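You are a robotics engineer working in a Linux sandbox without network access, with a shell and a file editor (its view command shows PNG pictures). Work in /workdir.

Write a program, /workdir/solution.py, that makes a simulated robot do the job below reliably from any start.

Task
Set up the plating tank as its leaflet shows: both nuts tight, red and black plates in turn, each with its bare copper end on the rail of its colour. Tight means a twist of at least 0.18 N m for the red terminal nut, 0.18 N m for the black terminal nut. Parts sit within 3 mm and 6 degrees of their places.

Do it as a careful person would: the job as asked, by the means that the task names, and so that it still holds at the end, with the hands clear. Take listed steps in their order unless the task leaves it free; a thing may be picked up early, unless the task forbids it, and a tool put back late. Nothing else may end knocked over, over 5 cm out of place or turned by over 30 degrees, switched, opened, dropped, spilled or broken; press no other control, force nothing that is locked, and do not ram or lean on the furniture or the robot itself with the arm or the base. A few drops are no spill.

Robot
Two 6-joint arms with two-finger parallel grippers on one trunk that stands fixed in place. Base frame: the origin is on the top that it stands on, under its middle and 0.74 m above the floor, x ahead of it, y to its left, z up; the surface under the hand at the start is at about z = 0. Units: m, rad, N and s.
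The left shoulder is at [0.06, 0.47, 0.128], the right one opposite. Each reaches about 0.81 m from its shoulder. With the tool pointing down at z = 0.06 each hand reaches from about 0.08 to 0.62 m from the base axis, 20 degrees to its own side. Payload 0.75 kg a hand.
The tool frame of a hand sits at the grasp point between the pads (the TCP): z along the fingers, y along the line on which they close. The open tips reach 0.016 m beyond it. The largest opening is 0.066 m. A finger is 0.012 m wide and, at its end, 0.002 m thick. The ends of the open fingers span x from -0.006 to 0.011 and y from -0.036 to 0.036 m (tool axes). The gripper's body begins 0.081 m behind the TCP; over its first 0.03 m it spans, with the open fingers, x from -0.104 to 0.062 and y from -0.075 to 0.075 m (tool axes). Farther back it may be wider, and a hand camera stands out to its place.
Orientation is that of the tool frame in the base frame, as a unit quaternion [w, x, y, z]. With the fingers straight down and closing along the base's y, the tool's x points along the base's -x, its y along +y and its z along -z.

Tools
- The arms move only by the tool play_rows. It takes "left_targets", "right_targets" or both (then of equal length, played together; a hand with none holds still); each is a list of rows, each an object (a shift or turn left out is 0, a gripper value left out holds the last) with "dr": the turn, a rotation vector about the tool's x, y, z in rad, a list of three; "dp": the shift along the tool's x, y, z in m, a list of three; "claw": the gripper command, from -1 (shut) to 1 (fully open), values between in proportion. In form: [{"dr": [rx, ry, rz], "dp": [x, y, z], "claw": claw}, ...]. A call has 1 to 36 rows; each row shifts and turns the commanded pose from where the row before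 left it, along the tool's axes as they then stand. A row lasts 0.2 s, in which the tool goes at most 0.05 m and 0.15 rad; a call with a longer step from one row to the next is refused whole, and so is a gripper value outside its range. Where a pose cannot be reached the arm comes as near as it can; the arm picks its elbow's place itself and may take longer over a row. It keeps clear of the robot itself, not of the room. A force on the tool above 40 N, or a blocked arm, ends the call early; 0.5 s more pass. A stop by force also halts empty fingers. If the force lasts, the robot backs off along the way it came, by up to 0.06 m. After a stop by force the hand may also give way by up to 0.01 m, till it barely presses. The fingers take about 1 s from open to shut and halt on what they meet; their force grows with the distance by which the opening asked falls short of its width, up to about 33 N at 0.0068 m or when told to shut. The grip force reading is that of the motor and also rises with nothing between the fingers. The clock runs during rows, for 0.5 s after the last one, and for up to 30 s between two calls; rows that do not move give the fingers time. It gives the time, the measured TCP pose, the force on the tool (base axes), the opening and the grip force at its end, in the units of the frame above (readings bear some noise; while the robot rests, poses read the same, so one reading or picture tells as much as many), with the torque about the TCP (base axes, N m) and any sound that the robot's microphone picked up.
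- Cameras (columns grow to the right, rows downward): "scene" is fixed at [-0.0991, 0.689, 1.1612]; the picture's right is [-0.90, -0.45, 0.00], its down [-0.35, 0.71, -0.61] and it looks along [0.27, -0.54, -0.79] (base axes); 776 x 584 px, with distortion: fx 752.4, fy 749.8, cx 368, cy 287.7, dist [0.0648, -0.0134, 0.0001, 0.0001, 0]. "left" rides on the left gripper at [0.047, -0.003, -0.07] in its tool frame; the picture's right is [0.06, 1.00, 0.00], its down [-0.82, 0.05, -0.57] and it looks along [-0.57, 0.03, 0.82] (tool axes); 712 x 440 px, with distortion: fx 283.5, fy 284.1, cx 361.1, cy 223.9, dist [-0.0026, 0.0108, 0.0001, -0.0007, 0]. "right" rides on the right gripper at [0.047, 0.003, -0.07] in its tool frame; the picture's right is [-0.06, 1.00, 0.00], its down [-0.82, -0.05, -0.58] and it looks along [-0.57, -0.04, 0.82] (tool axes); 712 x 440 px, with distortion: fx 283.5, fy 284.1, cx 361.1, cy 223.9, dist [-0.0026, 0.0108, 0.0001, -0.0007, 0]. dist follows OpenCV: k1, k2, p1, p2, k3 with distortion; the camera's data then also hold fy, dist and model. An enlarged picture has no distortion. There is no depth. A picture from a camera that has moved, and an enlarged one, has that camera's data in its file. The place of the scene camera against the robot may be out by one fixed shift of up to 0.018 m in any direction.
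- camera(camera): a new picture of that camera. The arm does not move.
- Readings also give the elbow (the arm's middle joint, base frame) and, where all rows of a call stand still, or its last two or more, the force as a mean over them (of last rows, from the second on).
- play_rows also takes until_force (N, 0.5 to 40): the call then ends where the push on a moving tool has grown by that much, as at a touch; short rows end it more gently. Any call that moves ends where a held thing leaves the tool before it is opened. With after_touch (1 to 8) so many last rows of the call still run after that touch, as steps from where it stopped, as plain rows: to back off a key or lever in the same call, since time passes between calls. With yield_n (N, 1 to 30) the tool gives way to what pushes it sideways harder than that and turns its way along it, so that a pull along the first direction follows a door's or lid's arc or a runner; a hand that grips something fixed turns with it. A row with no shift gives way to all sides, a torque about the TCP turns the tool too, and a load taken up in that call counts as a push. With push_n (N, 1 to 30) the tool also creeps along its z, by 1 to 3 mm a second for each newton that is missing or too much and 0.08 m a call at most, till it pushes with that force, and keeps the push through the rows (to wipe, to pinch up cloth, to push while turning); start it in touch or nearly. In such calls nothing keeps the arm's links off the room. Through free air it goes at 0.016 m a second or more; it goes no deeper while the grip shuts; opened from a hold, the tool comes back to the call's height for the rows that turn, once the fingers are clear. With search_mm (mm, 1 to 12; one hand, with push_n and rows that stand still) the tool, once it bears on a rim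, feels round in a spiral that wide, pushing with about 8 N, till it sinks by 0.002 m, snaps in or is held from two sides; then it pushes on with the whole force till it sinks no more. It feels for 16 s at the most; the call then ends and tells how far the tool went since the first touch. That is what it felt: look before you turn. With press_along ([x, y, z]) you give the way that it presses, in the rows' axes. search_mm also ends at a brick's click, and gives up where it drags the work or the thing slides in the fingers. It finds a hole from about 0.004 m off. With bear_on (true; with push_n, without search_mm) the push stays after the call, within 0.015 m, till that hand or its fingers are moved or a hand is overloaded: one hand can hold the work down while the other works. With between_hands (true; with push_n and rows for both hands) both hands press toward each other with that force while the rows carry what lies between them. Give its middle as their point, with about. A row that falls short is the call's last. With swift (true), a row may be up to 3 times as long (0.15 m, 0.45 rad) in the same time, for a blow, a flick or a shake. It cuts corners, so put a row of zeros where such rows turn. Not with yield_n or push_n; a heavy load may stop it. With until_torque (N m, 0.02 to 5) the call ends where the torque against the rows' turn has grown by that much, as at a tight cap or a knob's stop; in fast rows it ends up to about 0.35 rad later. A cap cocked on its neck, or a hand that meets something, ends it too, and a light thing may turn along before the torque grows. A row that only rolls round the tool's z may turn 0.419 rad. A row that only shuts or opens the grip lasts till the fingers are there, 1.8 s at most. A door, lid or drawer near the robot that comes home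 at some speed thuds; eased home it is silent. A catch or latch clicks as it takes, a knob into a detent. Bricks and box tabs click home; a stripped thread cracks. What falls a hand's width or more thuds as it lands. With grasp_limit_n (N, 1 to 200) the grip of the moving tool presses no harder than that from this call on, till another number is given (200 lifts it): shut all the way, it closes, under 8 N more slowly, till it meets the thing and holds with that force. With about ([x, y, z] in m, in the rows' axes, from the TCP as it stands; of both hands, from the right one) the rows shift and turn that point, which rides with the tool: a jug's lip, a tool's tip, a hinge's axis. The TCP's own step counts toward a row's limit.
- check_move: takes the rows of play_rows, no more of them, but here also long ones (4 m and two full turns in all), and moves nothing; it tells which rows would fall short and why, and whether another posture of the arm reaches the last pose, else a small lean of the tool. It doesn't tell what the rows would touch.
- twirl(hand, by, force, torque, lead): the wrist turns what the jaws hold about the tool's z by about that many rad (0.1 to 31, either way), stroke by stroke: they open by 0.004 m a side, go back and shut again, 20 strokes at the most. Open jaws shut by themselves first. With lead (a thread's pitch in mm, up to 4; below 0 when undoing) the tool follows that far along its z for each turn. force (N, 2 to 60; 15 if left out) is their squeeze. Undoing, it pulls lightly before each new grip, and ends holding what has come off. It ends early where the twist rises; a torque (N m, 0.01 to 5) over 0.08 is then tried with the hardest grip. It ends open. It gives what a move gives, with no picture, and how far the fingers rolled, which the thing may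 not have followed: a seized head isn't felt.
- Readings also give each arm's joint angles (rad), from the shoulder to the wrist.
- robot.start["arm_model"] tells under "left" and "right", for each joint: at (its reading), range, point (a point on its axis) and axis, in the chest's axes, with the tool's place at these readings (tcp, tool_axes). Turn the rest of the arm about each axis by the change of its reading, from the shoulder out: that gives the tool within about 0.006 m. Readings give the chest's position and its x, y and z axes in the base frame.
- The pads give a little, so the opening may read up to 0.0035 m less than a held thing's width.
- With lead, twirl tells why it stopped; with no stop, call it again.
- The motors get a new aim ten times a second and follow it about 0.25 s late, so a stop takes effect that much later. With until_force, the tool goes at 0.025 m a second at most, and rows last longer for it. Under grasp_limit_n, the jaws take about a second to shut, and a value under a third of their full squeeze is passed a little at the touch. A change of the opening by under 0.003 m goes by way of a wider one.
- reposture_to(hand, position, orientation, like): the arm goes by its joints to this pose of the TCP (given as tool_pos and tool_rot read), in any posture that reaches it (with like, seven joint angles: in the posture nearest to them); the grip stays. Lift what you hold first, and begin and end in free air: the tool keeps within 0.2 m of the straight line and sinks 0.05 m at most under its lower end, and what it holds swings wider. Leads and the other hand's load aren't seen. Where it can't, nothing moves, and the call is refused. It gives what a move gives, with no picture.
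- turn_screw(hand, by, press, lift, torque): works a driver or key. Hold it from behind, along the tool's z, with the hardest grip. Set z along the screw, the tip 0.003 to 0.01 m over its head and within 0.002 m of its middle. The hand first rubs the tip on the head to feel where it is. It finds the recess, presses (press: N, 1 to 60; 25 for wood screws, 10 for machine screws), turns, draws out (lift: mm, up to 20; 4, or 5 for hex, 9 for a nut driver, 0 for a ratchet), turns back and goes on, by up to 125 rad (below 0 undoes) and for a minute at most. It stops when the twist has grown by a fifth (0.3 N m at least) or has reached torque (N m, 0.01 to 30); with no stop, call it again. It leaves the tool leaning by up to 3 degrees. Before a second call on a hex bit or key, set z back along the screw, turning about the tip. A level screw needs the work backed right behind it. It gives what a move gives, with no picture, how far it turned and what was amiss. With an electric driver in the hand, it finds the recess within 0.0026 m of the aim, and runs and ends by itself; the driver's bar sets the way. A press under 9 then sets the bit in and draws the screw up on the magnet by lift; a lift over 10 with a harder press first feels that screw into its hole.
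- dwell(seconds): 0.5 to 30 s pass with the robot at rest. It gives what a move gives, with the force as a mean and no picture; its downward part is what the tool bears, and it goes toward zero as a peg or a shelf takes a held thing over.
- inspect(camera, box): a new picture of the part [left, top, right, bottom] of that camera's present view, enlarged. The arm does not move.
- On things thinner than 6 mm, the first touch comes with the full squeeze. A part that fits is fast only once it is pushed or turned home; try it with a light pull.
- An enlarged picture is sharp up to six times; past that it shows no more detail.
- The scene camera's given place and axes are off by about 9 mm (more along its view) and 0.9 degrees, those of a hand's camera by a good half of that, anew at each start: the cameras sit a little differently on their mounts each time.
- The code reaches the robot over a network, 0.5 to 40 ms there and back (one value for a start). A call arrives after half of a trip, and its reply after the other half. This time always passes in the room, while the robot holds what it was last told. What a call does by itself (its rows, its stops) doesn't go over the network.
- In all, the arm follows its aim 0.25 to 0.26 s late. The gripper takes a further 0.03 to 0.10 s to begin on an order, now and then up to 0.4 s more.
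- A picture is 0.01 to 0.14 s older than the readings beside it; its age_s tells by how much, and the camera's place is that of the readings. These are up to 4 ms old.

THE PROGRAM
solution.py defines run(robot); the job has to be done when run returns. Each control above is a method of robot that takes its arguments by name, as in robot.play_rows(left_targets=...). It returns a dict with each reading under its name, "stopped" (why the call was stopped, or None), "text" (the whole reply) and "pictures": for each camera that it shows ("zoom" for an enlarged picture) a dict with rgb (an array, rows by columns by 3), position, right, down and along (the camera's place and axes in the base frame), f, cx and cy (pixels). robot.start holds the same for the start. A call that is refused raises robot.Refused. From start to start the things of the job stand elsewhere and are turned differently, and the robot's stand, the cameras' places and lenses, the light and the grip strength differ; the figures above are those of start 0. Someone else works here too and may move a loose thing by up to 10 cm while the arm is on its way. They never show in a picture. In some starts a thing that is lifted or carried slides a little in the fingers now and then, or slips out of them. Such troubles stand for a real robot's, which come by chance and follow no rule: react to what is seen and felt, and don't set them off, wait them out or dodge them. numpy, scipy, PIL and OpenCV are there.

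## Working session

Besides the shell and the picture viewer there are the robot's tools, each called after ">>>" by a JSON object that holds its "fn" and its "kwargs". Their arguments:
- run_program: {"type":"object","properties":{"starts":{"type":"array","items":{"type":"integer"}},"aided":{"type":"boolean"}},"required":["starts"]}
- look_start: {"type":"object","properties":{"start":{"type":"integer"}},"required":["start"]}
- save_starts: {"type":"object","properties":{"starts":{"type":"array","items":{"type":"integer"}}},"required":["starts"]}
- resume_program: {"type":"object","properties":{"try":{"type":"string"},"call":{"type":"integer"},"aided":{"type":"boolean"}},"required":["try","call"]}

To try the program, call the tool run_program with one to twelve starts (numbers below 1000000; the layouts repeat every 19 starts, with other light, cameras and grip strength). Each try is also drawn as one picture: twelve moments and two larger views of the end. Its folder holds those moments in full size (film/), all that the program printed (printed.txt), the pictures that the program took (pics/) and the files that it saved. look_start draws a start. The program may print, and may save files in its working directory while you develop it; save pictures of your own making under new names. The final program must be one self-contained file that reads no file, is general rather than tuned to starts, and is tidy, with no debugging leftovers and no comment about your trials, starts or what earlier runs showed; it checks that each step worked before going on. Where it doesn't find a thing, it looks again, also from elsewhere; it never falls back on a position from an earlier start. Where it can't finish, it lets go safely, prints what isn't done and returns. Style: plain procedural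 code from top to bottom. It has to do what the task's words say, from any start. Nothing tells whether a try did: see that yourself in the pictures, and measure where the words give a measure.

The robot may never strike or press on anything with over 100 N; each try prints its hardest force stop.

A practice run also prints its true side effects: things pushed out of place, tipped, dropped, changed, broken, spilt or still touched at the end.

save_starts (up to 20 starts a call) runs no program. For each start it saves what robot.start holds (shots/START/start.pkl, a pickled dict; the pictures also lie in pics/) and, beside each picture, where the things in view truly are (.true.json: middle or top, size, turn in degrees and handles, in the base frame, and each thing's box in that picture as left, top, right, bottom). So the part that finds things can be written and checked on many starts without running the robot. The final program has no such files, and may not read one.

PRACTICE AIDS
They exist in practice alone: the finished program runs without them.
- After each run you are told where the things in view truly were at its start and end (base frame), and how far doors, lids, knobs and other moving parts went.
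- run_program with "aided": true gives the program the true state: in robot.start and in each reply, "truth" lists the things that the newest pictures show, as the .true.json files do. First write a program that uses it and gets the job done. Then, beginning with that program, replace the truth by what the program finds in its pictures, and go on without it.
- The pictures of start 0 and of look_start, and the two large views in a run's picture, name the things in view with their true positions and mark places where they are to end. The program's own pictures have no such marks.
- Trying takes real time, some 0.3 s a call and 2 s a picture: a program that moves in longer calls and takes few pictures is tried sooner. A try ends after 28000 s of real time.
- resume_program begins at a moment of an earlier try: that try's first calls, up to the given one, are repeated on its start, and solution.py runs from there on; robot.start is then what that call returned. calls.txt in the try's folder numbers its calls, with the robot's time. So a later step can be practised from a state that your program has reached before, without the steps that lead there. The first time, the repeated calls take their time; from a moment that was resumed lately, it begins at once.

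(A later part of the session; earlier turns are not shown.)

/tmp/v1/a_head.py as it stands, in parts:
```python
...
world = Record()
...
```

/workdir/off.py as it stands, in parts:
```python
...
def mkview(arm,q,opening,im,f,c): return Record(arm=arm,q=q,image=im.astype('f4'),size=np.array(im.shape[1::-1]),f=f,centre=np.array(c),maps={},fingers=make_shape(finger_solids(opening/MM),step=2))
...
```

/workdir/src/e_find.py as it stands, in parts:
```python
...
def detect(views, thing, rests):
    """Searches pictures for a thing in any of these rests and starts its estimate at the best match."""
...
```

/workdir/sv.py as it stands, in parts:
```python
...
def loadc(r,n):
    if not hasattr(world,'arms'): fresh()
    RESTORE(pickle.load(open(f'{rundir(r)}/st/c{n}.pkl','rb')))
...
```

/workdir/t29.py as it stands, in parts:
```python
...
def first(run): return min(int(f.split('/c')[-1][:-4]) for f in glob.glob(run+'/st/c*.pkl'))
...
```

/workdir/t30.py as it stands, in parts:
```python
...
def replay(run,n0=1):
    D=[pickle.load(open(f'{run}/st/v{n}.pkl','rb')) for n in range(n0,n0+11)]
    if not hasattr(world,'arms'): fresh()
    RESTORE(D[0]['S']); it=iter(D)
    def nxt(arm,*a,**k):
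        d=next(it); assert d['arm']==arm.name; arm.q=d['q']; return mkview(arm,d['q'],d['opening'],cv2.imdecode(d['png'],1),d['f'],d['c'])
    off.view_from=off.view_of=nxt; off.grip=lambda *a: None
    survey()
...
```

```bash
cd /workdir && cat src/h_move.py src/i_look.py
```

```text
# ---------------------------------------------------------------- moving

CRUISE = 0.15
WIDE_OPEN = 66 * MM
# The hand behind the fingers: their runner, the camera, the bracket opposite and the wrist.
BODY = [('blind', corners) for corners in (box(-31, 27, -75, 75, -106, -79), box(27, 62, -14, 14, -92, -68),
                                           box(-112, -31, -25, 25, -134, -88), box(-48, 48, -48, 48, -230, -106))]


def take_in(reply):
    """Notes the joint readings, refined by the tool's position, the openings and the torques about the vertical."""
    for arm in world.arms:
        q = np.delete(reply[arm.name + '_joint angles'], 2)
        tool, motion = chain(arm, q)
        shifts = motion[:3] + np.cross(motion[3:].T, tool[:3, 3]).T
        arm.q = q + np.linalg.pinv(shifts) @ (reply[arm.name + '_tool_pos'] - tool[:3, 3])
        arm.opening, arm.twist = reply[arm.name + '_gripper_width'], reply[arm.name + '_torque'][2]


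def aim_for(arm, q, heading=0):
    """The aim that brings the soft joints to readings q: ahead of their sag, and of their friction where they move."""
    reach = abs(0.306 * np.sin(q[1] + 0.196) + FOREARM * np.sin(q[1] + q[2]))
    sag, friction = np.array([0, 50 * reach - 5, 11, 0, 0, 0]), np.array([5.3, 27 * reach, 8.5, 1.3, 2.5, 4])
    return q + arm.bias + (friction * heading - sag) / 1000


def lose_aim(arm):
    arm.aim, arm.synced = aim_for(arm, arm.q), False


def command(arm, control, **arguments):
    """Calls one of the robot's controls for an arm; a stop or a refusal is a trouble."""
    try:
        reply = control(**arguments)
        take_in(reply)
        why = reply['stopped']
    except world.robot.Refused as refusal:
        why = str(refusal)
    if why:
        for either in world.arms:
            lose_aim(either)
        raise Trouble(f'the {arm.name} arm was stopped ({why})')


def sync(arm):
    """Sets the arm's aim outright: rows only shift it, and a stop leaves it unknown."""
    arm.bias = np.zeros(6)
    arm.aim, arm.synced = aim_for(arm, arm.q), True
    tool = chain(arm, arm.aim)[0]
    turn = Rotation.from_matrix(tool[:3, :3]).as_quat()
    command(arm, world.robot.reposture_to, hand=arm.name, position=tool[:3, 3].tolist(),
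            orientation=np.roll(turn, 1).tolist(), like=np.insert(arm.aim, 2, 0).tolist())


def play(arm, rows):
    for first in range(0, len(rows), 36):
        command(arm, world.robot.play_rows, **{arm.name + '_targets': rows[first:first + 36]})


def rows_to(arm, aim):
    """The rows that take the arm's aim to these joint angles; a mere roll may go faster."""
    turn = 0.14 if (aim != arm.aim)[:5].any() else 0.36
    for count in range(1 + int(abs(aim - arm.aim).max() / turn), 200):
        tools = [chain(arm, q)[0] for q in np.linspace(arm.aim, aim, count + 1)]
        steps = [between(a, b).round(9) for a, b in zip(tools, tools[1:])]
        if all(norm(step[:3]) < 0.04 and norm(step[3:]) < turn for step in steps):
            break
    arm.aim = aim
    return [{'dp': step[:3].tolist(), 'dr': step[3:].tolist()} for step in steps]


def follow(arm, path, gain=0.6, start=None):
    """Leads the joint readings along a path, and learns a share of what they miss its end by."""
    rows, wanted, heading = [], arm.q if start is None else start, np.zeros(6)
    for q in path:
        moves = abs(q - wanted) > [0.0008, 0.0015, 0.0015, 0.0015, 0.0015, 0.0015]
        heading, wanted = np.where(moves, np.sign(q - wanted), heading), np.where(moves, q, wanted)
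        rows += rows_to(arm, aim_for(arm, wanted, heading))
    play(arm, rows + [{}] * (len(rows) > 2 or start is not None))
    DEBUG('follow', arm.name, (arm.q - wanted) * 1000, heading, arm.bias * 1000)
    miss = between(tool_pose(arm, wanted), tool_pose(arm))
    if norm(miss[:3]) > 30 * MM or norm(miss[3:5]) > 0.1 or abs(miss[5]) > 0.5:
        lose_aim(arm)
        raise Trouble(f'the {arm.name} arm did not get where it was sent')
    step = gain * (wanted - arm.q)
    arm.bias = arm.bias + step / max(abs(step).max() / 0.02, 1)


def joints_for(arm, tool):
    q = joints(arm, tool)
    if q is None:
        raise Trouble(f'a pose is out of the {arm.name} arm\'s reach')
    return q


def astray(arm, tool):
    """How far the fingertips, or the corners of what they hold, are beside where this tool pose would put them."""
    points = apply(arm.held.pose, arm.held.shape.corners) if arm.held else np.array(box(-0.02, 0.02, -0.02, 0.02, 0, 0.016))
    return norm((apply(tool_pose(arm), points) - apply(tool, points)) * [1, 1, 0.3], axis=1).max()


def settle(arm, tool, within=0.7 * MM):
    """Brings the tool to a nearby pose, by as many small corrections as the soft joints need."""
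    goal = joints_for(arm, tool)
    for attempt in range(7):
        if astray(arm, tool) < within * (1 + attempt / 8):
            break
        follow(arm, np.linspace(arm.q, goal, 2 + int(astray(arm, tool) / 0.01))[1:])
    DEBUG('settle', attempt, astray(arm, tool) * 1000)


def column(arm, tool, height, start=None):
    """The joint readings from a tool pose straight up by a height, or as far as the arm goes without stretching out."""
    path = [joints_for(arm, tool) if start is None else start]
    for step in np.linspace(0, height, 2 + int(height / 0.01))[1:]:
        q = joints(arm, raised(tool, step), -0.04)
        if q is None or q[2] < 0.42:
            break
        path.append(q)
    return path


def rise(arm, height):
    follow(arm, column(arm, tool_pose(arm), height, arm.q))


def descend(arm, tool, height, within):
    """Goes over a tool pose and then straight down to a height over it."""
    drop = tool_pose(arm)[2, 3] - tool[2, 3] - height
    if drop > 3 * MM:
        follow(arm, column(arm, raised(tool, height), drop)[::-1])
    settle(arm, raised(tool, height), within)


def lower(arm, tool, height):
    """Comes straight down to a pose from a height over it, pushing a few newtons at most; tells the height left."""
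    free_bias = arm.bias
    for step in [*np.linspace(height, 0, 2 + int(height / 0.004))[1:], 0, 0]:
        follow(arm, [joints_for(arm, raised(tool, step))], gain=0.5)
        added = arm.bias - free_bias
        push = norm(between(tool_pose(arm), tool_pose(arm, arm.q + added)) * [1, 1, 1, 0.2, 0.2, 0.2])
        arm.bias = free_bias + added / max(push / (5 * MM), 1)
        left = tool_pose(arm)[2, 3] - tool[2, 3]
        DEBUG('lower', step * 1000, (tool_pose(arm)[:3, 3] - raised(tool, step)[:3, 3]) * 1000)
        if left - step > 6 * MM or (step == 0 and left < 1 * MM):
            break
    if left > 1 * MM:
        arm.bias = free_bias
    play(arm, rows_to(arm, aim_for(arm, arm.q)))
    return left


def grip(arm, opening):
    play(arm, [{'claw': float(np.clip((opening + 0.5 * MM) / (33 * MM) - 1, -1, 1)) if opening else -1.0}, {}])


def hand_solids(opening):
    key = round(opening / MM)
    if key not in world.hands:
        world.hands[key] = make_shape(finger_solids(key, (-6, 11)) + BODY, step=50).solids
    return world.hands[key]


def obstacles(but=None):
    """Points on the edges of all known things and stands."""
    placed = [(thing.shape, world_pose(thing)) for thing in known_things() if thing.hand is None and thing is not but]
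    placed += [(shape, there) for kind, shape, there in world.stands]
    leaflet = [apply(there, [(0, y, z) for y in np.arange(-0.2, 0.21, 0.02) for z in np.arange(0.02, 0.3, 0.02)])
               for shape, there in placed if shape is world.leaflet.shape]
    return np.vstack([apply(there, shape.points) for shape, there in placed] + leaflet)


def gaps(solids, placed, points):
    """For each solid: about how far the nearest of the points is, up to 30 mm."""
    local, found = apply(inv(placed), points[norm(points - placed[:3, 3], axis=1) < 0.28]), []
    for solid in solids:
        near = local[((local > solid.corners.min(0) - 0.03) & (local < solid.corners.max(0) + 0.03)).all(1)]
        found.append((near @ solid.planes[:, :3].T + solid.planes[:, 3]).max(1).min(initial=0.03))
    return np.array(found)


def lowest(arm, tool):
    """The lowest corner of the hand and its load at a tool pose."""
    corners = apply(tool, np.vstack([solid.corners for solid in hand_solids(arm.opening)]
                                    + ([apply(arm.held.pose, arm.held.shape.corners)] if arm.held else [])))
    return corners[corners[:, 2].argmin()]


def headroom(arm, tool):
    return max(CRUISE - lowest(arm, tool)[2], 0)


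def lifted(arm, q):
    """The joints with the arm swung up at the shoulder till the hand and its load pass over everything."""
    q = q.copy()
    for _ in range(3):
        low = lowest(arm, tool_pose(arm, q))
        q[1] -= max(CRUISE - low[2], 0) / max(norm((low - arm.shoulder)[:2]), 0.2)
    return q


def route(arm, start, goal):
    return [lifted(arm, q) for q in np.linspace(start, goal, 2 + int(abs(goal - start).max() / 0.06))]


def room_along(arm, path):
    points = obstacles()
    points = points[points[:, 2] > CRUISE - 0.015]
    tools = [tool_pose(arm, q) for q in path]
    room = [gaps(hand_solids(arm.opening), tool, points).min() for tool in tools]
    return min(room + [gaps(arm.held.shape.solids, tool @ arm.held.pose, points).min() for tool in tools if arm.held])


def leave(arm):
    if not arm.synced or abs(arm.bias).max() > 0.02:
        follow(arm, [lifted(arm, arm.q)])
        sync(arm)


def park(arm):
    if abs(arm.q - arm.home).max() > 0.1:
        leave(arm)
        follow(arm, route(arm, arm.q, arm.home))


def travel(arm, goal):
    """Goes up, over and down to these joint readings, with the other arm out of the way."""
    park(world.arms[arm.side > 0])
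    leave(arm)
    path = route(arm, arm.q, goal)
    if room_along(arm, path) < 0.012:
        detours = [route(arm, arm.q, via) + route(arm, via, goal) for via in
                   (np.r_[(arm.q[0] + goal[0]) / 2, arm.home[1:5], roll] for roll in (arm.q[5], goal[5]))]
        path = max([path] + detours, key=lambda candidate: room_along(arm, candidate))
    for k in range(6):
        world.covariance[arm.first + k, arm.first + k] += 0.001 ** 2 * norm(goal - arm.q)
    follow(arm, path + [goal])


# ---------------------------------------------------------------- looking about

# Where the left camera goes to see the table: x, y, z, yaw and lean (degrees). The right one mirrors it.
SURVEY = [(0.28, 0.03, 0.42, -90, 22), (0.29, 0.2, 0.43, -90, 17), (0.31, 0.37, 0.44, -90, 17), (0.33, 0.53, 0.44, 90, 17)]
AHEAD = 0.2, 0.2, 0.42, -20, 48


def view_from(arm, spot, shake=0, crop=NEAR_BOX):
    """A picture from a spot, changed by as much of the shake as the arm reaches."""
    for share in (1, 0.5, 0):
        x, y, z, yaw, lean = np.add(spot, share * shake)
        rotation = pointing(yaw * arm.side * DEG, lean * DEG)
        tool = pose([x, y * arm.side, z] - rotation @ arm.eye[:3, 3], rotation)
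        if joints(arm, tool, 0.1) is not None:
            break
    travel(arm, joints_for(arm, tool))
    return take_view(arm, crop)


def view_of(arm, point, distance, crop=NEAR_BOX):
    """A picture of a point from a distance, from one of the sides that the arm reaches easily."""
    choices = []
    for yaw in range(0, 360, 20):
        for lean in (10, 20, 30, 40):
            rotation = pointing(yaw * DEG, lean * DEG)
            sight = rotation @ rot_y(-14 * DEG)[:, 2]
            q = joints(arm, pose(point - distance * sight - rotation @ arm.eye[:3, 3], rotation), 0.1)
            if q is not None and q[2] > 0.6:
                choices.append((abs(lean - 15) / 15 + abs(q - arm.q).max() / 3 + world.random.random(), q))
    for cost, q in sorted(choices, key=lambda choice: choice[0]):
        if room_along(arm, [lifted(arm, q)]) > 0.02:
            travel(arm, lifted(arm, q))
            return take_view(arm, crop)
    raise Trouble(f'the {arm.name} camera cannot be brought over a place')


def confirm(views, thing):
    """Refines a thing's place from pictures, or drops it if none of them shows the thing there."""
    loosen(thing, spread(1, 0.5))
    coloured = thing is world.tank or any(own_colour(view, thing, expect(view, thing)[0]) > 0.5 for view in views)
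    if not coloured or not sum(track(view, thing, tries=2) for view in views):
        thing.pose = None


def survey():
    """Looks the whole table over, drops the places that no longer hold and searches for what is missing."""
    views, shake = [], world.random.uniform(-1, 1, 5) * [0.02, 0.04, 0.01, 30, 6] * (world.bare is not None)
    for arm in world.arms:
        if not arm.held:
            grip(arm, WIDE_OPEN)
        views += [view_from(arm, spot, shake) for spot in SURVEY]
        if world.bare is None:
            calibrate_eye(views[-len(SURVEY):])
        if world.leaflet.pose is None and arm.side > 0:
            views.append(view_from(arm, AHEAD, crop=WIDE_BOX))
    if world.tank.pose is not None:
        confirm(views, world.tank)
    if world.tank.pose is None and not detect(views, world.tank, world.tank.rests):
        raise Trouble('the tank is not to be seen')
    for arm in world.arms[::-1]:
        views.append(view_of(arm, world.tank.pose[:3, 3], 0.33))
        track(views[-1], world.tank, tries=8)
    for thing in world.things:
        if thing.grasps and not thing.done and not thing.hand:
            if thing.pose is None and thing.arrived:
                set_pose(thing, thing.place, spread(2, 2), seated=True)
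            if thing.pose is not None:
                confirm(views, thing)
    find_things(views)
    map_table(views)
```

```bash
cd /workdir && cat src/j_plan.py src/k_steps.py
```

```text
# ---------------------------------------------------------------- planning

def by_trunk(arm, tool):
    """How near the trunk's axis the arm passes on its way from the shoulder to the wrist."""
    start, way = arm.shoulder[:2], (tool[:3, 3] - HAND * tool[:3, 2] - arm.shoulder)[:2]
    return norm(start + way * np.clip(-(start @ way) / (way @ way), 0, 1))


def strain(arm, tool, height):
    """The cost of a tool pose, and of the same a height over it, for an arm's reach and for its camera's view."""
    low = joints(arm, tool, 0.08) if tool[2, 2] < -0.5 and abs(tool[2, 1]) < 0.25 else None
    high = None if low is None or by_trunk(arm, tool) < 0.115 else joints(arm, raised(tool, height), 0.08)
    if high is None or min(low[2], high[2]) < 0.5:
        return np.inf
    stretch, gaze = max(0.85 - min(low[2], high[2]), 0, low[2] - 2.1), max(0.55 + (tool @ arm.eye)[2, 2], 0)
    return (stretch / 0.3) ** 2 + (gaze / 0.2) ** 2 + 20 * tool[2, 1] ** 2


def crowding(tool, opening, points):
    """The cost of how near the hand comes to the table and to these points."""
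    solids = hand_solids(opening)
    room = gaps(solids, tool, points) / MM
    height = np.array([(solid.corners @ tool[2, :3]).min() + tool[2, 3] for solid in solids]) / MM
    tips = min(room[[0, 2]].min(), 12 if height[[0, 2]].min() > -3 else -3)
    others = np.delete(np.minimum(room, height - 6), [0, 2]).min() - 3
    return sum((max(12 - gap, 0) / 6) ** 2 + 8 * max(1.5 - gap, 0) for gap in (tips, others))


def around(points, there):
    return points[norm(points - there[:3, 3], axis=1) < 0.35]


def holds(thing, there, height, grasps):
    """The cheapest first: (cost, arm, grasp) for having a thing in hand at a pose and up to a height over it."""
    points, found = around(obstacles(thing), there), {}
    for arm in world.arms:
        for index, grasp in enumerate(grasps):
            tool = there @ grasp.tool
            cost = grasp.cost + strain(arm, tool, height) + thing.failures * world.random.random()
            key = arm.name, grasp.lean if thing.round else index
            limit = found[key][0] if key in found else 50 + 15 * thing.failures
            if cost < limit:
                cost += crowding(tool, grasp.opening, points)
            if cost < limit:
                found[key] = cost, arm, grasp
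    return sorted(found.values(), key=lambda hold: hold[0])


def best_move(thing, choices, goal, height, points, limit, slacks=((0, 0),)):
    """Of these holds, the cheapest with which the arm also has the thing at the goal; None if there is none.

    The slacks, each (degrees, mm), say how far tipped and how far over the goal the thing may be let go.
    """
    points, corners, best = around(points, goal), thing.shape.corners, None
    for cost, arm, grasp in choices:
        for tilt, drop in slacks:
            tipped = twist([0, 0, 0, *grasp.tool[:3, 1] * tilt * DEG])
            tipped = raised(tipped, drop * MM + corners[:, 2].min() - (corners @ tipped[2, :3]).min())
            for turn in thing.turns:
                total, tool = cost + abs(tilt) / 8 + drop / 3, goal @ turn @ tipped @ grasp.tool
                if total < limit:
                    total += strain(arm, tool, height - drop * MM)
                if total < limit:
                    total += crowding(tool, grasp.opening, points)
                if total < limit:
                    limit, best = total, Record(cost=total, arm=arm, grasp=grasp, turn=turn @ tipped, drop=drop * MM, spot=None)
    return best


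def choices_for(thing, there, height, final):
    """The holds on a thing at a pose, by default where it is; if final, only those fit for its last move."""
    grasps = [grasp for grasp in thing.grasps if grasp.final or not final]
    if there is None and thing.hand:
        choices = [(0, thing.hand, thing.hand.grasp)] if thing.hand.grasp.final or not final else []
    else:
        choices = holds(thing, world_pose(thing) if there is None else there, height, grasps)
    if final and thing.kind == 'nut':
        strokes = [min(len(longest_stroke(thing, arm, grasp, h)) for h in (0, -THREAD)) for cost, arm, grasp in choices]
        choices = [(cost + 100 / stroke - 1, *hold) for (cost, *hold), stroke in zip(choices, strokes) if stroke > 10]
    return sorted(choices, key=lambda hold: hold[0])


def direct_move(thing, choices, place, limit=80):
    slacks = [(0, drop) for drop in ((0, 8, 16, 24) if thing.kind == 'probe' else (0,))]
    return best_move(thing, choices, world.tank.pose @ place, thing.entry + 12 * MM, obstacles(thing), limit, slacks)


def room_on_table(points):
    """For each cell of the table: how far it is from these points and from all that is not bare."""
    bare = world.bare.copy()
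    taken = np.rint((points[points[:, 2] < CRUISE] - CELLS[0, 0])[:, :2] / CELL).astype(int)
    bare[tuple(np.clip(taken, 0, np.array(bare.shape) - 1).T)] = False
    return cv2.distanceTransform(np.pad(bare[1:-1, 1:-1], 1).astype('u1'), cv2.DIST_L2, 3) * CELL


def free_spots(thing, rest, points):
    """Poses in a rest on the bare table, or in the rack's empty slots, each with the room around it."""
    if thing.kind == 'plate':
        return [(1, slot @ pose(rotation=rot_z(yaw))) for slot in world.slots for yaw in (0, np.pi)
                if all(norm(world_pose(other)[:3, 3] - slot[:3, 3]) > 0.015 for other in known_things())]
    room, edges = room_on_table(points), thing.shape.points @ rest.rotation.T
    footprint = np.unique((edges * [1, 1, 0] / CELL / 2).round(), axis=0) * CELL * 2
    middles, spots = CELLS[::3, ::3][room[::3, ::3] > 0] - UP * edges[:, 2].min(), []
    for yaw in np.arange(0, 360, 15 if len(rest.yaws) > 1 else 360) * DEG:
        cells = np.rint((middles[:, None] + footprint @ rot_z(yaw).T - CELLS[0, 0])[..., :2] / CELL).astype(int)
        cells = np.clip(cells, 0, np.array(room.shape) - 1)
        least = room[cells[..., 0], cells[..., 1]].min(1)
        spots += [(gap, pose(middle, rot_z(yaw) @ rest.rotation)) for gap, middle in zip(least, middles) if gap > 12 * MM]
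    return spots


def relay_move(thing, rest, first, last, limit):
    """The cheapest move with one of the first holds to a spot where one of the last can take the thing anew; or None."""
    points, ranked, best = obstacles(thing), [], None
    arms = [[arm for arm in world.arms if any(hold[1] is arm for hold in choices)] for choices in (first, last)]
    for gap, spot in free_spots(thing, rest, points):
        middle = apply(spot, thing.grasps[0].pinch)[:2]
        far = sum((max(min(norm(middle - arm.shoulder[:2]) for arm in able) - 0.47, 0) / 0.04) ** 2 for able in arms)
        cost = (max(0.03 - gap, 0) / 0.01) ** 2 + (max(0.18 - norm(middle), 0) / 0.04) ** 2
        ranked.append((far + cost + 4 * world.random.random(), cost, spot))
    slacks = [(0, 0)]
    if thing.kind == 'nut' and rest is thing.rests[0]:
        slacks += [(-16, 0), (16, 0)]
    if thing.kind == 'sparger' and abs(first[0][2].lean) > 50:
        slacks += [(tilt, 0) for tilt in (-20, 20, -35, 35, -50, 50)]
    for rank, cost, spot in sorted(ranked, key=lambda entry: entry[0])[:100]:
        move = best_move(thing, first, spot, thing.lift, points, limit - cost - last[0][0] - 1, slacks)
        onward = move and best_move(thing, last, spot, thing.lift, points, limit - cost - move.cost - 1)
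        if onward:
            best, limit = move, move.cost + onward.cost + cost
            best.cost, best.spot, best.onward = limit, spot, onward
    return best


def plan(thing):
    """The next move of a thing: to its place or, where no arm and grasp serve both ends, to a spot on the way."""
    limit = 80 + 20 * thing.failures
    move = direct_move(thing, choices_for(thing, None, thing.lift, final=True), thing.place, limit)
    if move is None or move.cost > 12:
        first = choices_for(thing, None, thing.lift, final=False)
        last = choices_for(thing, world.tank.pose @ thing.place, thing.entry + 12 * MM, final=True)
        if first and last and thing.kind != 'probe':
            move = relay_move(thing, thing.rests[0], first, last, move.cost - 6 if move else limit) or move
        wedged = thing.kind == 'nut' and tilt_of(world_pose(thing)) > 30 * DEG and (move is None or thing.origin is None)
        if first and last and wedged:
            righting = sorted(((grasp.cost + 8, arm, grasp) for arm in world.arms for grasp in thing.grasps
                               if abs(grasp.lean) <= 48 and grasp.lean % 8 == 0 and grasp.yaw == 0), key=lambda hold: hold[0])
            for rest in thing.rests[1:3]:
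                move = relay_move(thing, rest, first, righting, move.cost - 6 if move else limit) or move
    if move is None:
        raise Trouble(f'no arm can bring the {thing.name} to its place')
    return move


def share_places(plates):
    """Gives like plates their places so that as many as possible are within the reach of one arm."""
    places = [plate.place for plate in plates]
    costs = np.full((len(plates), len(plates)), 100.0)
    for row, plate in enumerate(plates):
        choices = [] if plate.pose is None else holds(plate, world_pose(plate), plate.lift, plate.grasps)
        for col, place in enumerate(places):
            move = direct_move(plate, choices, place)
            costs[row, col] = move.cost if move else 100
    for row, col in zip(*linear_sum_assignment(costs ** 2)):
        plates[row].place = places[col]


# ---------------------------------------------------------------- picking and putting

def pinch_frame(grasp):
    return pose(grasp.pinch, grasp.tool[:3, :3])


def play_in_pads(thing, grasp, shift_mm, turn_deg, squared=0.1):
    """The covariance of a held thing that may slide and swivel between the pads, and hardly move across them."""
    frame, spin = adjoint(pinch_frame(grasp)), 1 if thing.kind == 'sparger' else squared
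    return frame @ spread(shift_mm * np.array([1, squared, 1]), turn_deg * np.array([squared, 1, spin])) @ frame.T


def take_hold(thing, arm, grasp):
    """Notes a thing as held: the pads have centred and squared it."""
    meant = inv(grasp.tool) @ pinch_frame(grasp)
    off = between(meant, inv(tool_pose(arm)) @ thing.pose @ pinch_frame(grasp)) * [1, 0, 1, 0, 1, thing.kind == 'sparger']
    set_pose(thing, meant @ twist(off) @ inv(pinch_frame(grasp)), play_in_pads(thing, grasp, 1.5, 2, 0.3), hand=arm)
    arm.held, arm.grasp = thing, grasp


def better(fit, best):
    """Whether a fit under a looser prior is so much better that the thing must have moved."""
    if best.surprise > 16:
        return merit(fit) > 0.9 * merit(best)
    return merit(fit) > 1.2 * merit(best) and fit.support > 1.1 * best.support and fit.quality > best.quality + 0.08


def sight(view, thing, doubts, least_quality):
    """Updates a thing from a picture, with the least of these added doubts that lets it fit well.

    Just where it is expected, a smaller share of its outline is proof enough. False if it should show and does not.
    """
    covariance, best = world.covariance, None
    for level, doubt in enumerate(doubts):
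        world.covariance = covariance.copy()
        loosen(thing, doubt)
        fit = measure(view, thing, tries=3 * level)
        DEBUG("sight", thing.name, level, fit.quality, fit.seen, fit.support, fit.surprise, (getattr(fit, 'delta', np.zeros(6))*1000).round(1), (np.sqrt(np.diag(fit.covariance))*1000).round())
        if best is None or (better(fit, best) and fit.quality > least_quality):
            best, loosened = fit, world.covariance
        if (best.quality > (0.65 if thing is world.tank else 0.8) and best.surprise < 16) or fit.shown < thing.least_seen / 3:
            break
    found = (best.quality > 0.7 * least_quality and best.seen > thing.least_seen / 3 and merit(best) > 0
             and not misled(view, thing, best))
    world.covariance = loosened if found else covariance
    if found:
        absorb(best, best.jacobian, best.covariance)
    return found or best.shown < thing.least_seen * (1 if thing is world.tank else 0.5)


def sight_still(view, thing, touched=False):
    """Updates a thing that should be lying still; it is lost if the picture does not show it near its place."""
    doubts, turning = [], {'nut': 4, 'tank': 0.5}.get(thing.kind, 1)
    for shift, turn, tipping in ((0.2, 0.15, 0.02), (2, 1, 0.25), (5, 3, 0.25)):
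        scale = np.array([1, 1, 1 if touched else tipping])
        doubts.append(upright_doubt(thing.pose, shift * scale, turn * turning * scale[[2, 2, 0]]))
    if not sight(view, thing, doubts, 0.45):
        thing.pose = None
        raise Trouble(f'the {thing.name} is not where it was')


def note_lost(arm):
    arm.held.pose = arm.held.hand = None
    arm.held = None


def sight_held(view, arm):
    """Updates the held thing, which may have slid in the fingers or out of them."""
    thing, grasp = arm.held, arm.grasp
    if arm.opening < 2 * MM:
        note_lost(arm)
        raise Trouble(f'the {thing.name} has slipped out of the fingers')
    doubts = [play_in_pads(thing, grasp, *doubt) for doubt in ((0.4, 0.6, 0.2), (2, 4, 0.4), (5, 12, 0.3))]
    if not sight(view, thing, doubts, 0.45):
        raise Trouble(f'the {thing.name} does not show in the fingers as it should')
    slid = between(pinch_frame(grasp), grasp.tool @ thing.pose @ pinch_frame(grasp))
    DEBUG('slid', slid * 1000)
    if norm(slid[:3]) > 5 * MM or norm(slid[3:5]) > 8 * DEG:
        arm.grasp = changed(grasp, tool=inv(thing.pose), final=grasp.final and thing.kind != 'nut')
        raise Trouble(f'the {thing.name} has slid in the fingers')


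def over_top(thing, there, tool):
    """How far over a tool pose the fingertips are clear of a thing's top."""
    return apply(there, thing.shape.corners)[:, 2].max() - apply(tool, box(-0.006, 0.011, 0, 0, 0.016, 0.016))[:, 2].min() + 0.005


def pinch(thing, arm, grasp):
    """Brings the open fingers round a thing, looking at it on the way down, and shuts them on it."""
    grip(arm, grasp.opening)
    tool = world_pose(thing) @ grasp.tool
    clear = over_top(thing, world_pose(thing), tool)
    travel(arm, column(arm, tool, max(headroom(arm, tool), clear + 0.06))[-1])
    sight_still(take_view(arm), thing)
    for height in (clear + 0.03, clear):
        descend(arm, world_pose(thing) @ grasp.tool, height, 1.5 * MM)
        sight_still(take_view(arm), thing)
    settle(arm, raised(world_pose(thing) @ grasp.tool, clear), 1 * MM)
    if lower(arm, world_pose(thing) @ grasp.tool, clear) > 3 * MM:
        raise Trouble(f'the fingers were held up over the {thing.name}')
    shut(thing, arm, grasp)


def shut(thing, arm, grasp):
    grip(arm, 0)
    DEBUG('gripped', thing.name, arm.opening * 1000, grasp.width * 1000, between(world_pose(thing) @ grasp.tool, tool_pose(arm)) * 1000, DEV.last[arm.name + '_finger_force'])
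    if not -3.5 * MM < arm.opening - grasp.width < 1.5 * MM:
        raise Trouble(f'the fingers did not close on the {thing.name}')


def pick(thing, arm, grasp):
    pinch(thing, arm, grasp)
    thing.pose = thing.origin = world_pose(thing)
    thing.arrived = thing.seated
    if thing.kind == 'plate' and thing.origin[2, 3] < RIM - 5 * MM and tilt_of(thing.origin) < 10 * DEG:
        world.slots.append(thing.origin)
    take_hold(thing, arm, grasp)
    rise(arm, thing.lift)
    rise(arm, headroom(arm, tool_pose(arm)))
    sight_held(take_view(arm), arm)


def target_of(thing, move):
    return (world.tank.pose @ thing.place if move.spot is None else move.spot) @ move.turn


def tool_for(thing, move):
    return pose(move.nudge) @ target_of(thing, move) @ inv(thing.pose)


def check_aim(thing, move):
    """Looks at the held thing and at what it is to go into."""
    view = take_view(move.arm)
    sight_held(view, move.arm)
    if move.spot is None:
        sight_still(view, world.tank)


def line_up(thing, move, height):
    """Brings the held thing to a height over its target, till a picture shows it in line."""
    for attempt in range(4):
        descend(move.arm, tool_for(thing, move), height, 0.6 * MM)
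        check_aim(thing, move)
        DEBUG('line_up', thing.name, height * 1000, astray(move.arm, raised(tool_for(thing, move), height)) * 1000)
        if astray(move.arm, raised(tool_for(thing, move), height)) < 0.9 * MM:
            return


def bring(thing, move, carry):
    """Carries the held thing to its target and lowers it till it stands; tells how far over the target that is."""
    arm = move.arm
    entry = thing.entry - move.drop if move.spot is None or thing.kind in STANDS else 4 * MM
    if carry:
        tool, thing.arrived = tool_for(thing, move), move.spot is None
        travel(arm, column(arm, tool, max(headroom(arm, tool), entry + 0.04))[-1])
        check_aim(thing, move)
        if headroom(arm, tool) > entry + 0.06 or thing.kind == 'nut':
            descend(arm, tool_for(thing, move), entry + 0.025, 2 * MM)
            check_aim(thing, move)
    height = entry + 6 * MM
    line_up(thing, move, height)
    if thing.pause and entry > thing.pause:
        left = lower(arm, raised(tool_for(thing, move), thing.pause), height - thing.pause)
        if left > 3 * MM:
            return left + thing.pause
        height = thing.pause
        line_up(thing, move, height)
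    past = 8 * MM if move.spot is not None else 0 if move.drop else thing.past
    return lower(arm, raised(tool_for(thing, move), -past), height + past) - past


def put(thing, move):
    """Lowers the held thing into its target; where it jams, it is lifted and tried again a little to one side."""
    exact, jams = move.spot is None and thing.kind in ('sparger', 'nut'), 0
    for attempt in range(5):
        move.nudge = rot_z(2.2 * jams) @ [1.2 * MM * (jams > 1), 0, 0]
        left = bring(thing, move, carry=attempt == 0)
        aside = norm((world_pose(thing) - pose(move.nudge) @ target_of(thing, move))[:2, 3])
        DEBUG('left', thing.name, left * 1000, between(target_of(thing, move), world_pose(thing)) * 1000)
        if left > (2.5 + 0.4 * attempt if exact else 5) * MM:
            jams += 1
        elif not exact or aside < (1.3 + 0.25 * attempt) * MM:
            return
        rise(move.arm, max(thing.entry + 12 * MM - left, 8 * MM))
    raise Trouble(f'the {thing.name} does not go in')


def note_put(thing, move):
    """Notes the held thing as standing where it has been put, and sunk to its seat."""
    there, move.arm.held = inv(world.tank.pose) @ world_pose(thing), None
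    if move.spot is None:
        set_pose(thing, raised(there, (thing.place - there)[2, 3]), spread(1, 1.5), seated=True)
    else:
        set_pose(thing, move.spot, spread(3, 4))


def let_go(thing, arm, grasp):
    """Opens the fingers, takes them up and looks at where the thing has come to rest."""
    grip(arm, grasp.opening)
    rise(arm, max(over_top(thing, world_pose(thing), tool_pose(arm)), 0) + 0.03)
    view = take_view(arm)
    rise(arm, headroom(arm, tool_pose(arm)))
    if thing.seated:
        sight_still(view, world.tank)
    sight_still(view, thing, touched=True)
```

```bash
cd /workdir && cat src/l_nuts.py src/m_job.py
```

```text
# ---------------------------------------------------------------- tightening

THREAD = 6 * MM
PITCH = 1 * MM
NOTCH = 4 * DEG
TIGHT = 0.18


def nut_height(nut):
    """How far a nut on its stud is over the start of the thread."""
    return np.clip((inv(world.tank.pose @ nut.place) @ world_pose(nut))[2, 3], -THREAD, 0)


def on_stud(thing):
    if thing.kind != 'nut' or thing.hand:
        return False
    off = inv(world.tank.pose @ thing.place) @ world_pose(thing)
    return norm(off[:2, 3]) < 7 * MM and abs(off[2, 3]) < 12 * MM and tilt_of(off) < 20 * DEG


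def centre_on_stud(nut, height, turn=np.eye(4)):
    set_pose(nut, raised(nut.place, height) @ turn, spread([0.3, 0.3, 0.7], 0.5), seated=True)


def longest_stroke(nut, arm, grasp, height):
    """The longest clockwise stroke that there is room for, at a height over the nut's place: its turns and joints."""
    there = raised(world.tank.pose @ nut.place, height)
    points, body, strokes = around(obstacles(nut), there), hand_solids(grasp.opening)[4:], [[]]
    for angle in np.arange(0, -4 * np.pi, -NOTCH):
        turn = pose(rotation=rot_z(angle))
        tool = there @ turn @ grasp.tool
        q = joints(arm, tool, 0.15)
        free = q is not None and q[2] > (0.75 if grasp.lean else 0.5) and gaps(body, tool, points).min() > 12 * MM
        if not free or (strokes[-1] and abs(q - strokes[-1][-1][1]).max() > 0.3):
            strokes.append([])
        if free:
            strokes[-1].append((turn, q))
    return max(strokes, key=len)


def sweep(nut, arm, grasp, height):
    """The first turn and the joints of the next stroke."""
    stroke = longest_stroke(nut, arm, grasp, height)
    if len(stroke) < 8:
        raise Trouble(f'there is no room to turn the {nut.name}')
    return stroke[0][0], np.array([q for turn, q in stroke])


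def roll(arm, path):
    """Follows a stroke; one that only rolls the hand needs no steps between its ends."""
    follow(arm, path[1:] if np.ptp(path[:, 4]) > 0.01 else [np.r_[path[0, :5], path[-1, 5]]], 0, path[0])


def turn_nut(nut, arm, grasp, path, careful):
    """One stroke with the gripped nut, in short steps once it resists; tells the steps made and the twists felt."""
    path, at, twists = path + arm.q - path[0], 0, []
    while at < len(path) - 1 and len(twists) < 7 and max(twists, default=0) < TIGHT + 0.12:
        if not twists:
            anchor = tool_pose(arm) @ inv(grasp.tool)
        part = path[at:at + (2 if careful else 11)]
        roll(arm, part)
        at += len(part) - 1
        felt = arm.twist - np.median(nut.idle or [arm.twist])
        drift = norm((tool_pose(arm) @ inv(grasp.tool) - anchor)[:2, 3])
        careful = careful or felt > 0.08 or drift > 5 * MM
        (twists if careful else nut.idle).append(felt if careful else arm.twist)
        DEBUG('turn', at, arm.twist * 1000, felt * 1000, drift * 1000, arm.opening * 1000, (inv(world.tank.pose) @ tool_pose(arm))[:3, 3] * 1000)
        if careful and (drift > 1.8 * MM or twists[-1] < max(twists) - 0.1):
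            break
    return at, twists


def tighten(nut, arm, grasp):
    """Turns a nut, gripped on its stud, down stroke by stroke till the wrist feels it tight."""
    limit, peaks, careful = nut.turned + 70, [], bool(nut.idle)
    turn, path = sweep(nut, arm, grasp, 0)
    while nut.turned < limit and len(peaks) < 8:
        at, twists = turn_nut(nut, arm, grasp, path, careful)
        nut.turned, careful = nut.turned + max(at * NOTCH, 0.5), max(twists, default=0) > 0.08
        if max(twists, default=0) > 0.125:
            peaks.append(np.mean(sorted(twists)[-2:]))
        grip(arm, grasp.opening)
        follow(arm, [path[at]])
        roll(arm, path[at::-1])
        centre_on_stud(nut, max(nut_height(nut) - at * NOTCH * PITCH / (2 * np.pi), -THREAD), turn)
        view = take_view(arm)
        sight_still(view, world.tank)
        sight(view, nut, [spread(0.2, 0.2)], 0.45)
        height = nut_height(nut)
        DEBUG('stroke', nut.name, nut.turned, height * 1000, nut.pose[:3, 3] * 1000, np.array(peaks) * 1000)
        if sum(peak > TIGHT + 0.04 for peak in peaks) > 1 or (len(peaks) > 5 and max(peaks) > TIGHT + 0.01):
            if max(-height, nut.turned * PITCH / (2 * np.pi)) < 0.7 * THREAD:
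                raise Trouble(f'the {nut.name} binds before it is down')
            return
        turn, path = sweep(nut, arm, grasp, height)
        settle(arm, tool_pose(arm, path[0]))
        shut(nut, arm, grasp)
    raise Trouble(f'the {nut.name} does not come tight')


# ---------------------------------------------------------------- the job

# The leaflet's steps: the things whose names end so.
STEPS = ['sparger', 'rail', 'nut', 'red plate', 'black plate', 'heater', 'probe', 'thermometer']
# How far (mm) a part may be seen off its place; those that studs and holes locate can only be far off, or not at all.
ALLOWED = {'sparger': 2, 'plate': 2.6, 'rail': 3.5, 'probe': 3.5, 'nut': 4}


def check_place(thing):
    """Notes a thing as set up if it is seen at its place."""
    places = [raised(thing.place, -THREAD * (thing.kind == 'nut')) @ turn for turn in thing.turns]
    place = min(places, key=lambda place: norm(between(place, thing.pose)[3:]))
    off = between(place, thing.pose)
    shift = norm(off[:3] + np.cross(off[3:], thing.shape.corners.mean(0))) / MM
    turn = norm(off[3:5] if thing.round else off[4:] if thing.kind == 'rail' else off[3:]) / DEG
    DEBUG('placed', thing.name, shift, turn, between(thing.place, thing.pose) * 1000)
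    # A sparger that is not level has an end on one of the ribs in the tank's floor.
    perched = thing.kind == 'sparger' and tilt_of(thing.pose) > (1 + 0.15 * thing.failures) * DEG
    if shift > min(ALLOWED[thing.kind] + 0.4 * thing.failures, max(ALLOWED[thing.kind], 3)) or turn > 5 or perched:
        raise Trouble(f'the {thing.name} is {shift:.1f} mm and {turn:.0f} degrees off its place')
    thing.done, thing.pose = True, thing.pose if thing.kind in ('sparger', 'plate') else place
    world.tank.model = tank_shape([part for part in world.things if part.done])


def advance(thing):
    """Takes a thing one move nearer to its place."""
    CHECKPOINT(thing.name)
    move = plan(thing)
    DEBUG('plan', thing.name, move.arm.name, move.grasp.lean, move.grasp.yaw, move.cost, 'direct' if move.spot is None else move.spot[:3, 3] * 1000)
    screwing = thing.kind == 'nut' and move.spot is None
    if screwing:
        move.turn = sweep(thing, move.arm, move.grasp, 0)[0]
    if on_stud(thing):
        centre_on_stud(thing, nut_height(thing), move.turn)
        pinch(thing, move.arm, move.grasp)
    else:
        if not thing.hand:
            pick(thing, move.arm, move.grasp)
        put(thing, move)
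        note_put(thing, move)
        thing.idle, thing.turned = [], 0
    if screwing:
        CHECKPOINT(thing.name + ' on stud')
        tighten(thing, move.arm, move.grasp)
    let_go(thing, move.arm, move.grasp)
    if move.spot is None:
        check_place(thing)


def back_off():
    """Takes both hands up out of the work; fingers that grip something standing open a little first."""
    for arm in world.arms:
        if arm.held and arm.opening < 2 * MM:
            note_lost(arm)
        if headroom(arm, tool_pose(arm)) > 0.01:
            if not arm.held and arm.opening > 2 * MM:
                grip(arm, arm.opening + 6 * MM)
            rise(arm, headroom(arm, tool_pose(arm)))


def attempt(action, *arguments):
    """Does something; after a trouble it says so and backs off. Tells whether all went well."""
    for count, step in enumerate([lambda: action(*arguments)] + [back_off] * 3):
        try:
            step()
            return count == 0
        except Trouble as trouble:
            print(f'Trouble: {trouble}.')
            DEBUG('TROUBLE', str(trouble))
    return False


def next_of(things):
    """Of a step's things, the one in hand, or else the easiest to take."""
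    def hardness(thing):
        choices = holds(thing, world_pose(thing), thing.lift, thing.grasps)
        return min(choices[0][0] if choices else 99, 99) // 4 + thing.failures - 20 * apply(world_pose(thing), (0, 0, 0))[2]

    return next((thing for thing in things if thing.hand), None) or min(things, key=hardness)


def do_step(things):
    """Sets up the things of one step, with a look round whenever one is missing; tells whether that worked."""
    doubtful = False
    for _ in range(12 + 2 * len(things)):
        waiting = [thing for thing in things if not thing.done]
        if not waiting or sum(thing.failures for thing in waiting) > 9:
            break
        if doubtful or any(thing.pose is None for thing in waiting + [world.tank]):
            attempt(survey)
        found = [thing for thing in waiting if thing.pose is not None and world.tank.pose is not None]
        if not found:
            print(f'The {"tank" if world.tank.pose is None else waiting[0].name} is not to be seen.')
            waiting[0].failures += 2
            continue
        if found[0].kind == 'plate' and not any(thing.hand or thing.seated for thing in found):
            share_places(waiting)
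        thing = next_of(found)
        failed = not attempt(advance, thing)
        thing.failures += failed
        if failed and thing.hand and thing.failures % 3 == 0:
            empty_hand(thing.hand)
        doubtful = failed and thing.failures > 1 and not thing.hand
        if doubtful and not thing.seated:
            thing.pose = None
    return all(thing.done for thing in things)


def put_back(arm):
    """Returns what a hand holds to where it was picked up."""
    thing = arm.held
    move = Record(arm=arm, grasp=arm.grasp, turn=np.eye(4), drop=0, spot=thing.origin)
    put(thing, move)
    note_put(thing, move)
    let_go(thing, arm, move.grasp)


def set_down(arm):
    """Lowers what a hand holds by feel onto the roomiest spot of the table, and lets go of it."""
    room = room_on_table(obstacles())[::4, ::4].ravel()
    tools = [(pose(cell + UP * 0.015, pointing(yaw * DEG)), gap) for cell, gap in zip(CELLS[::4, ::4].reshape(-1, 3), room)
             for yaw in (0, 90, 180, 270) if gap > 0.02]
    tool = min(tools, key=lambda entry: strain(arm, entry[0], CRUISE) - entry[1] / 0.01)[0]
    travel(arm, column(arm, tool, CRUISE)[-1])
    lower(arm, tool, tool_pose(arm)[2, 3] - tool[2, 3])
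    grip(arm, arm.opening + 15 * MM)
    note_lost(arm)
    rise(arm, headroom(arm, tool_pose(arm)))


def empty_hand(arm):
    for way in (put_back, set_down):
        if arm.held:
            attempt(way, arm)


def run(robot):
    set_up(robot)
    parts = [thing for thing in world.things if thing.grasps]
    for step in STEPS:
        if not do_step([thing for thing in parts if thing.name.rstrip(' 1234').endswith(step)]):
            break
    for arm in world.arms:
        empty_hand(arm)
        attempt(park, arm)
    undone = [thing.name for thing in parts if not thing.done]
    print('Not done: ' + ', '.join(undone) + '.' if undone else 'The tank is set up.')
```

```bash
cd /workdir; export OMP_NUM_THREADS=1 OPENBLAS_NUM_THREADS=1; ls runs/029_start184; grep -n "leaflet" runs/029_start184/debug.txt | head -30; grep -rn -i "leaflet" runs/029_start184/*.txt runs/029_start184/*.json 2>/dev/null | grep -v debug.txt | head; python - <<'E'
from t30 import *
run='runs/029_start184'
loadc(run,first(run)); print(world.leaflet.pose)
replay(run); print(world.leaflet.pose)
E
```

```text
calls.txt
debug.txt
film
film.png
pics
printed.txt
solution.py
st
210:cand leaflet 0.51 30.0 0.14 0.15 0.02 1.83 [ 0.3 -0.1  0. ]
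211:cand leaflet 0.48 30.0 0.11 0.14 0.04 3.98 [ 0.3 -0.1  0. ]
212:cand leaflet 0.45 30.0 0.24 0.26 0.04 0.9 [ 0.3 -0.1  0. ]
213:cand leaflet 0.43 30.0 0.1 0.12 0.04 0.23 [ 0.4 -0.1  0. ]
214:cand leaflet 0.42 30.0 0.21 0.24 0.06 1.65 [ 0.3 -0.2  0. ]
215:cand leaflet 0.4 30.0 0.08 0.09 0.03 0.07 [ 0.3 -0.1  0. ]
216:cand leaflet 0.4 30.0 0.17 0.2 0.06 0.1 [ 0.4 -0.1  0. ]
217:cand leaflet 0.4 30.0 0.07 0.07 0.02 1.62 [ 0.3 -0.2  0. ]
218:cand leaflet 0.39 30.0 0.11 0.11 0.04 0.12 [ 0.3 -0.1  0. ]
219:cand leaflet 0.39 30.0 0.99 1.0 0.37 0.79 [ 0.5 -0.   0. ]
220:found leaflet 0.74 1.0 0.37
[[ 0.8664 -0.014   0.4991  0.5207]
 [ 0.01    0.9999  0.0106 -0.0337]
 [-0.4992 -0.0042  0.8665  0.0035]
 [ 0.      0.      0.      1.    ]]
[[ 0.8659 -0.0175  0.4999  0.5291]
 [ 0.0151  0.9998  0.0089 -0.0417]
 [-0.5    -0.0001  0.866   0.003 ]
 [ 0.      0.      0.      1.    ]]
```

```bash
cd /workdir && ls shots | head -40; python - <<'E'
import json,glob
for f in glob.glob('/workdir/shots/13/pics/*scene*.true.json'):
    d=json.load(open(f))
    for t in (d if isinstance(d,list) else d.get('things',d)):
        if 'leaf' in str(t): print(t)
E
```

```text
0
1
10
11
12
13
14
15
16
17
18
2
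3
4
5
6
7
8
9
```

```bash
cd /workdir && export OMP_NUM_THREADS=1 OPENBLAS_NUM_THREADS=1; cat sv.py | head -40; cat > t47.py <<'E'
# leaflet detection, several random states per run
from t30 import *
def views_of(run):
    D=[pickle.load(open(f'{run}/st/v{n}.pkl','rb')) for n in range(1,12)]
    return [mkview(world.arms[d['arm']=='right'],d['q'],d['opening'],cv2.imdecode(d['png'],1),d['f'],d['c']) for d in D]
for run in sys.argv[1:]:
    loadc(run,first(run)); ref=world.leaflet.pose; V=views_of(run); o=[]
    for k in range(5):
        loadc(run,first(run)); world.random=np.random.default_rng(k); log=[]
        off.DEBUG=lambda tag,*a: log.append((tag,a))
        ok=detect(V,world.leaflet,[r for r in world.leaflet.rests])
        f=[a for t,a in log if t=='found']
        o.append('none' if not ok else '%.0fmm w%.2f q%.2f s%.2f n%d'%(norm((world.leaflet.pose-ref)[:3,3])*1000 if ref is not None else -1,*f[0][1:],len(log)-1))
    print(run[-3:],' | '.join(o),flush=True)
E
(python t47.py runs/029_start17{2,3,5,9} runs/029_start18{0,1} > v/o1.txt 2>&1 &) ; python t47.py runs/029_start18{2,3,4,6,7,9} > v/o2.txt 2>&1; sleep 10; cat v/o1.txt v/o2.txt
```

```text
# python sv.py run n1 n2 ... : overlays (green = estimate after this view, magenta = before)
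from off import *
import off
_dbg=DEBUG; exec(open('/workdir/z_dev.py').read().split('_take_view=')[0],vars(off)); off.DEBUG=_dbg
from off import STATE,RESTORE
_start=None
def rundir(r): return r if '/' in r else sorted(glob.glob(f'/workdir/runs/*_start{r}'))[-1]
def fresh():
    global _start
    _start=_start or pickle.load(open('/workdir/shots/0/start.pkl','rb')); set_up(Record(start=_start))
def loadv(r,n,after=False):
    d=rundir(r); D=pickle.load(open(f'{d}/st/v{n}.pkl','rb'))
    if not hasattr(world,'arms'): fresh()
    RESTORE(D['S']); arm=world.arms[D['arm']=='right']
    return mkview(arm,D['q'],D['opening'],cv2.imdecode(D['png'],1),D['f'],D['c'])
def loadc(r,n):
    if not hasattr(world,'arms'): fresh()
    RESTORE(pickle.load(open(f'{rundir(r)}/st/c{n}.pkl','rb')))
def named(n): return [t for t in world.things if t.name==n][0]
if __name__=='__main__':
    ims=[]; r=None; z=1; cols=2
    for a in sys.argv[1:]:
        if a.startswith('s'): r=a[1:]; continue
        if a.startswith('runs'): r=a; continue
        if a.startswith('z'): z=float(a[1:]); continue
        if a.startswith('c'): cols=int(a[1:]); continue
        v=loadv(r,int(a)); im=overlay(v,known_things(),z=z); cv2.putText(im,f'{r[-6:]}:{a}',(5,18),0,.6,(0,255,255),2); ims.append(im)
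    h,w=max(i.shape[0] for i in ims),max(i.shape[1] for i in ims)
    sheet([cv2.copyMakeBorder(i,0,h-i.shape[0],0,w-i.shape[1],0) for i in ims],cols=min(cols,len(ims)))
172 2mm w0.89 q0.98 s0.52 n2 | 11mm w0.91 q1.00 s0.54 n1 | 1mm w0.86 q0.97 s0.52 n1 | 0mm w0.86 q0.97 s0.52 n1 | 11mm w0.90 q1.00 s0.54 n2
173 1mm w0.89 q1.00 s0.47 n1 | 0mm w0.89 q1.00 s0.47 n1 | 1mm w0.89 q1.00 s0.47 n1 | 7mm w0.89 q0.99 s0.47 n1 | 1mm w0.89 q1.00 s0.47 n1
175 11mm w0.95 q1.00 s0.59 n2 | 0mm w0.92 q0.98 s0.58 n1 | 0mm w0.91 q0.98 s0.58 n2 | 0mm w0.92 q0.98 s0.58 n1 | 0mm w0.91 q0.98 s0.58 n2
179 0mm w0.93 q1.00 s0.62 n1 | 1mm w0.93 q1.00 s0.62 n1 | 1mm w0.93 q1.00 s0.62 n1 | 1mm w0.93 q1.00 s0.62 n1 | 0mm w0.93 q1.00 s0.62 n1
180 7mm w0.88 q1.00 s0.62 n1 | 7mm w0.88 q1.00 s0.62 n1 | 3mm w0.79 q0.96 s0.59 n1 | 1mm w0.86 q0.98 s0.61 n1 | 0mm w0.86 q0.98 s0.61 n1
181 0mm w0.80 q1.00 s0.48 n1 | 0mm w0.80 q1.00 s0.48 n1 | 0mm w0.80 q1.00 s0.48 n1 | 0mm w0.81 q1.00 s0.48 n1 | 0mm w0.81 q1.00 s0.48 n1
182 7mm w0.85 q0.97 s0.53 n1 | 7mm w0.84 q0.97 s0.53 n1 | 8mm w0.85 q0.97 s0.53 n1 | 11mm w0.84 q0.98 s0.53 n1 | 7mm w0.85 q0.97 s0.53 n1
183 0mm w0.94 q1.00 s0.59 n1 | 0mm w0.94 q1.00 s0.59 n1 | 1mm w0.94 q1.00 s0.59 n1 | 1mm w0.94 q1.00 s0.59 n1 | 1mm w0.94 q1.00 s0.59 n1
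184 0mm w0.75 q1.00 s0.37 n6 | 7mm w0.73 q0.97 s0.35 n10 | 8mm w0.74 q0.98 s0.32 n8 | 7mm w0.75 q1.00 s0.31 n9 | 7mm w0.76 q1.00 s0.31 n8
186 3mm w0.90 q0.96 s0.64 n1 | 11mm w0.90 q1.00 s0.67 n1 | 2mm w0.90 q0.96 s0.64 n1 | 1mm w0.90 q0.97 s0.64 n2 | 1mm w0.90 q0.97 s0.65 n1
187 7mm w0.82 q1.00 s0.54 n1 | 7mm w0.82 q1.00 s0.54 n1 | 0mm w0.82 q0.99 s0.52 n1 | 1mm w0.82 q0.99 s0.52 n1 | 1mm w0.82 q0.99 s0.52 n1
189 0mm w0.88 q1.00 s0.53 n1 | 1mm w0.88 q1.00 s0.53 n1 | 0mm w0.88 q1.00 s0.53 n1 | 1mm w0.88 q1.00 s0.53 n1 | 1mm w0.88 q1.00 s0.53 n1
```

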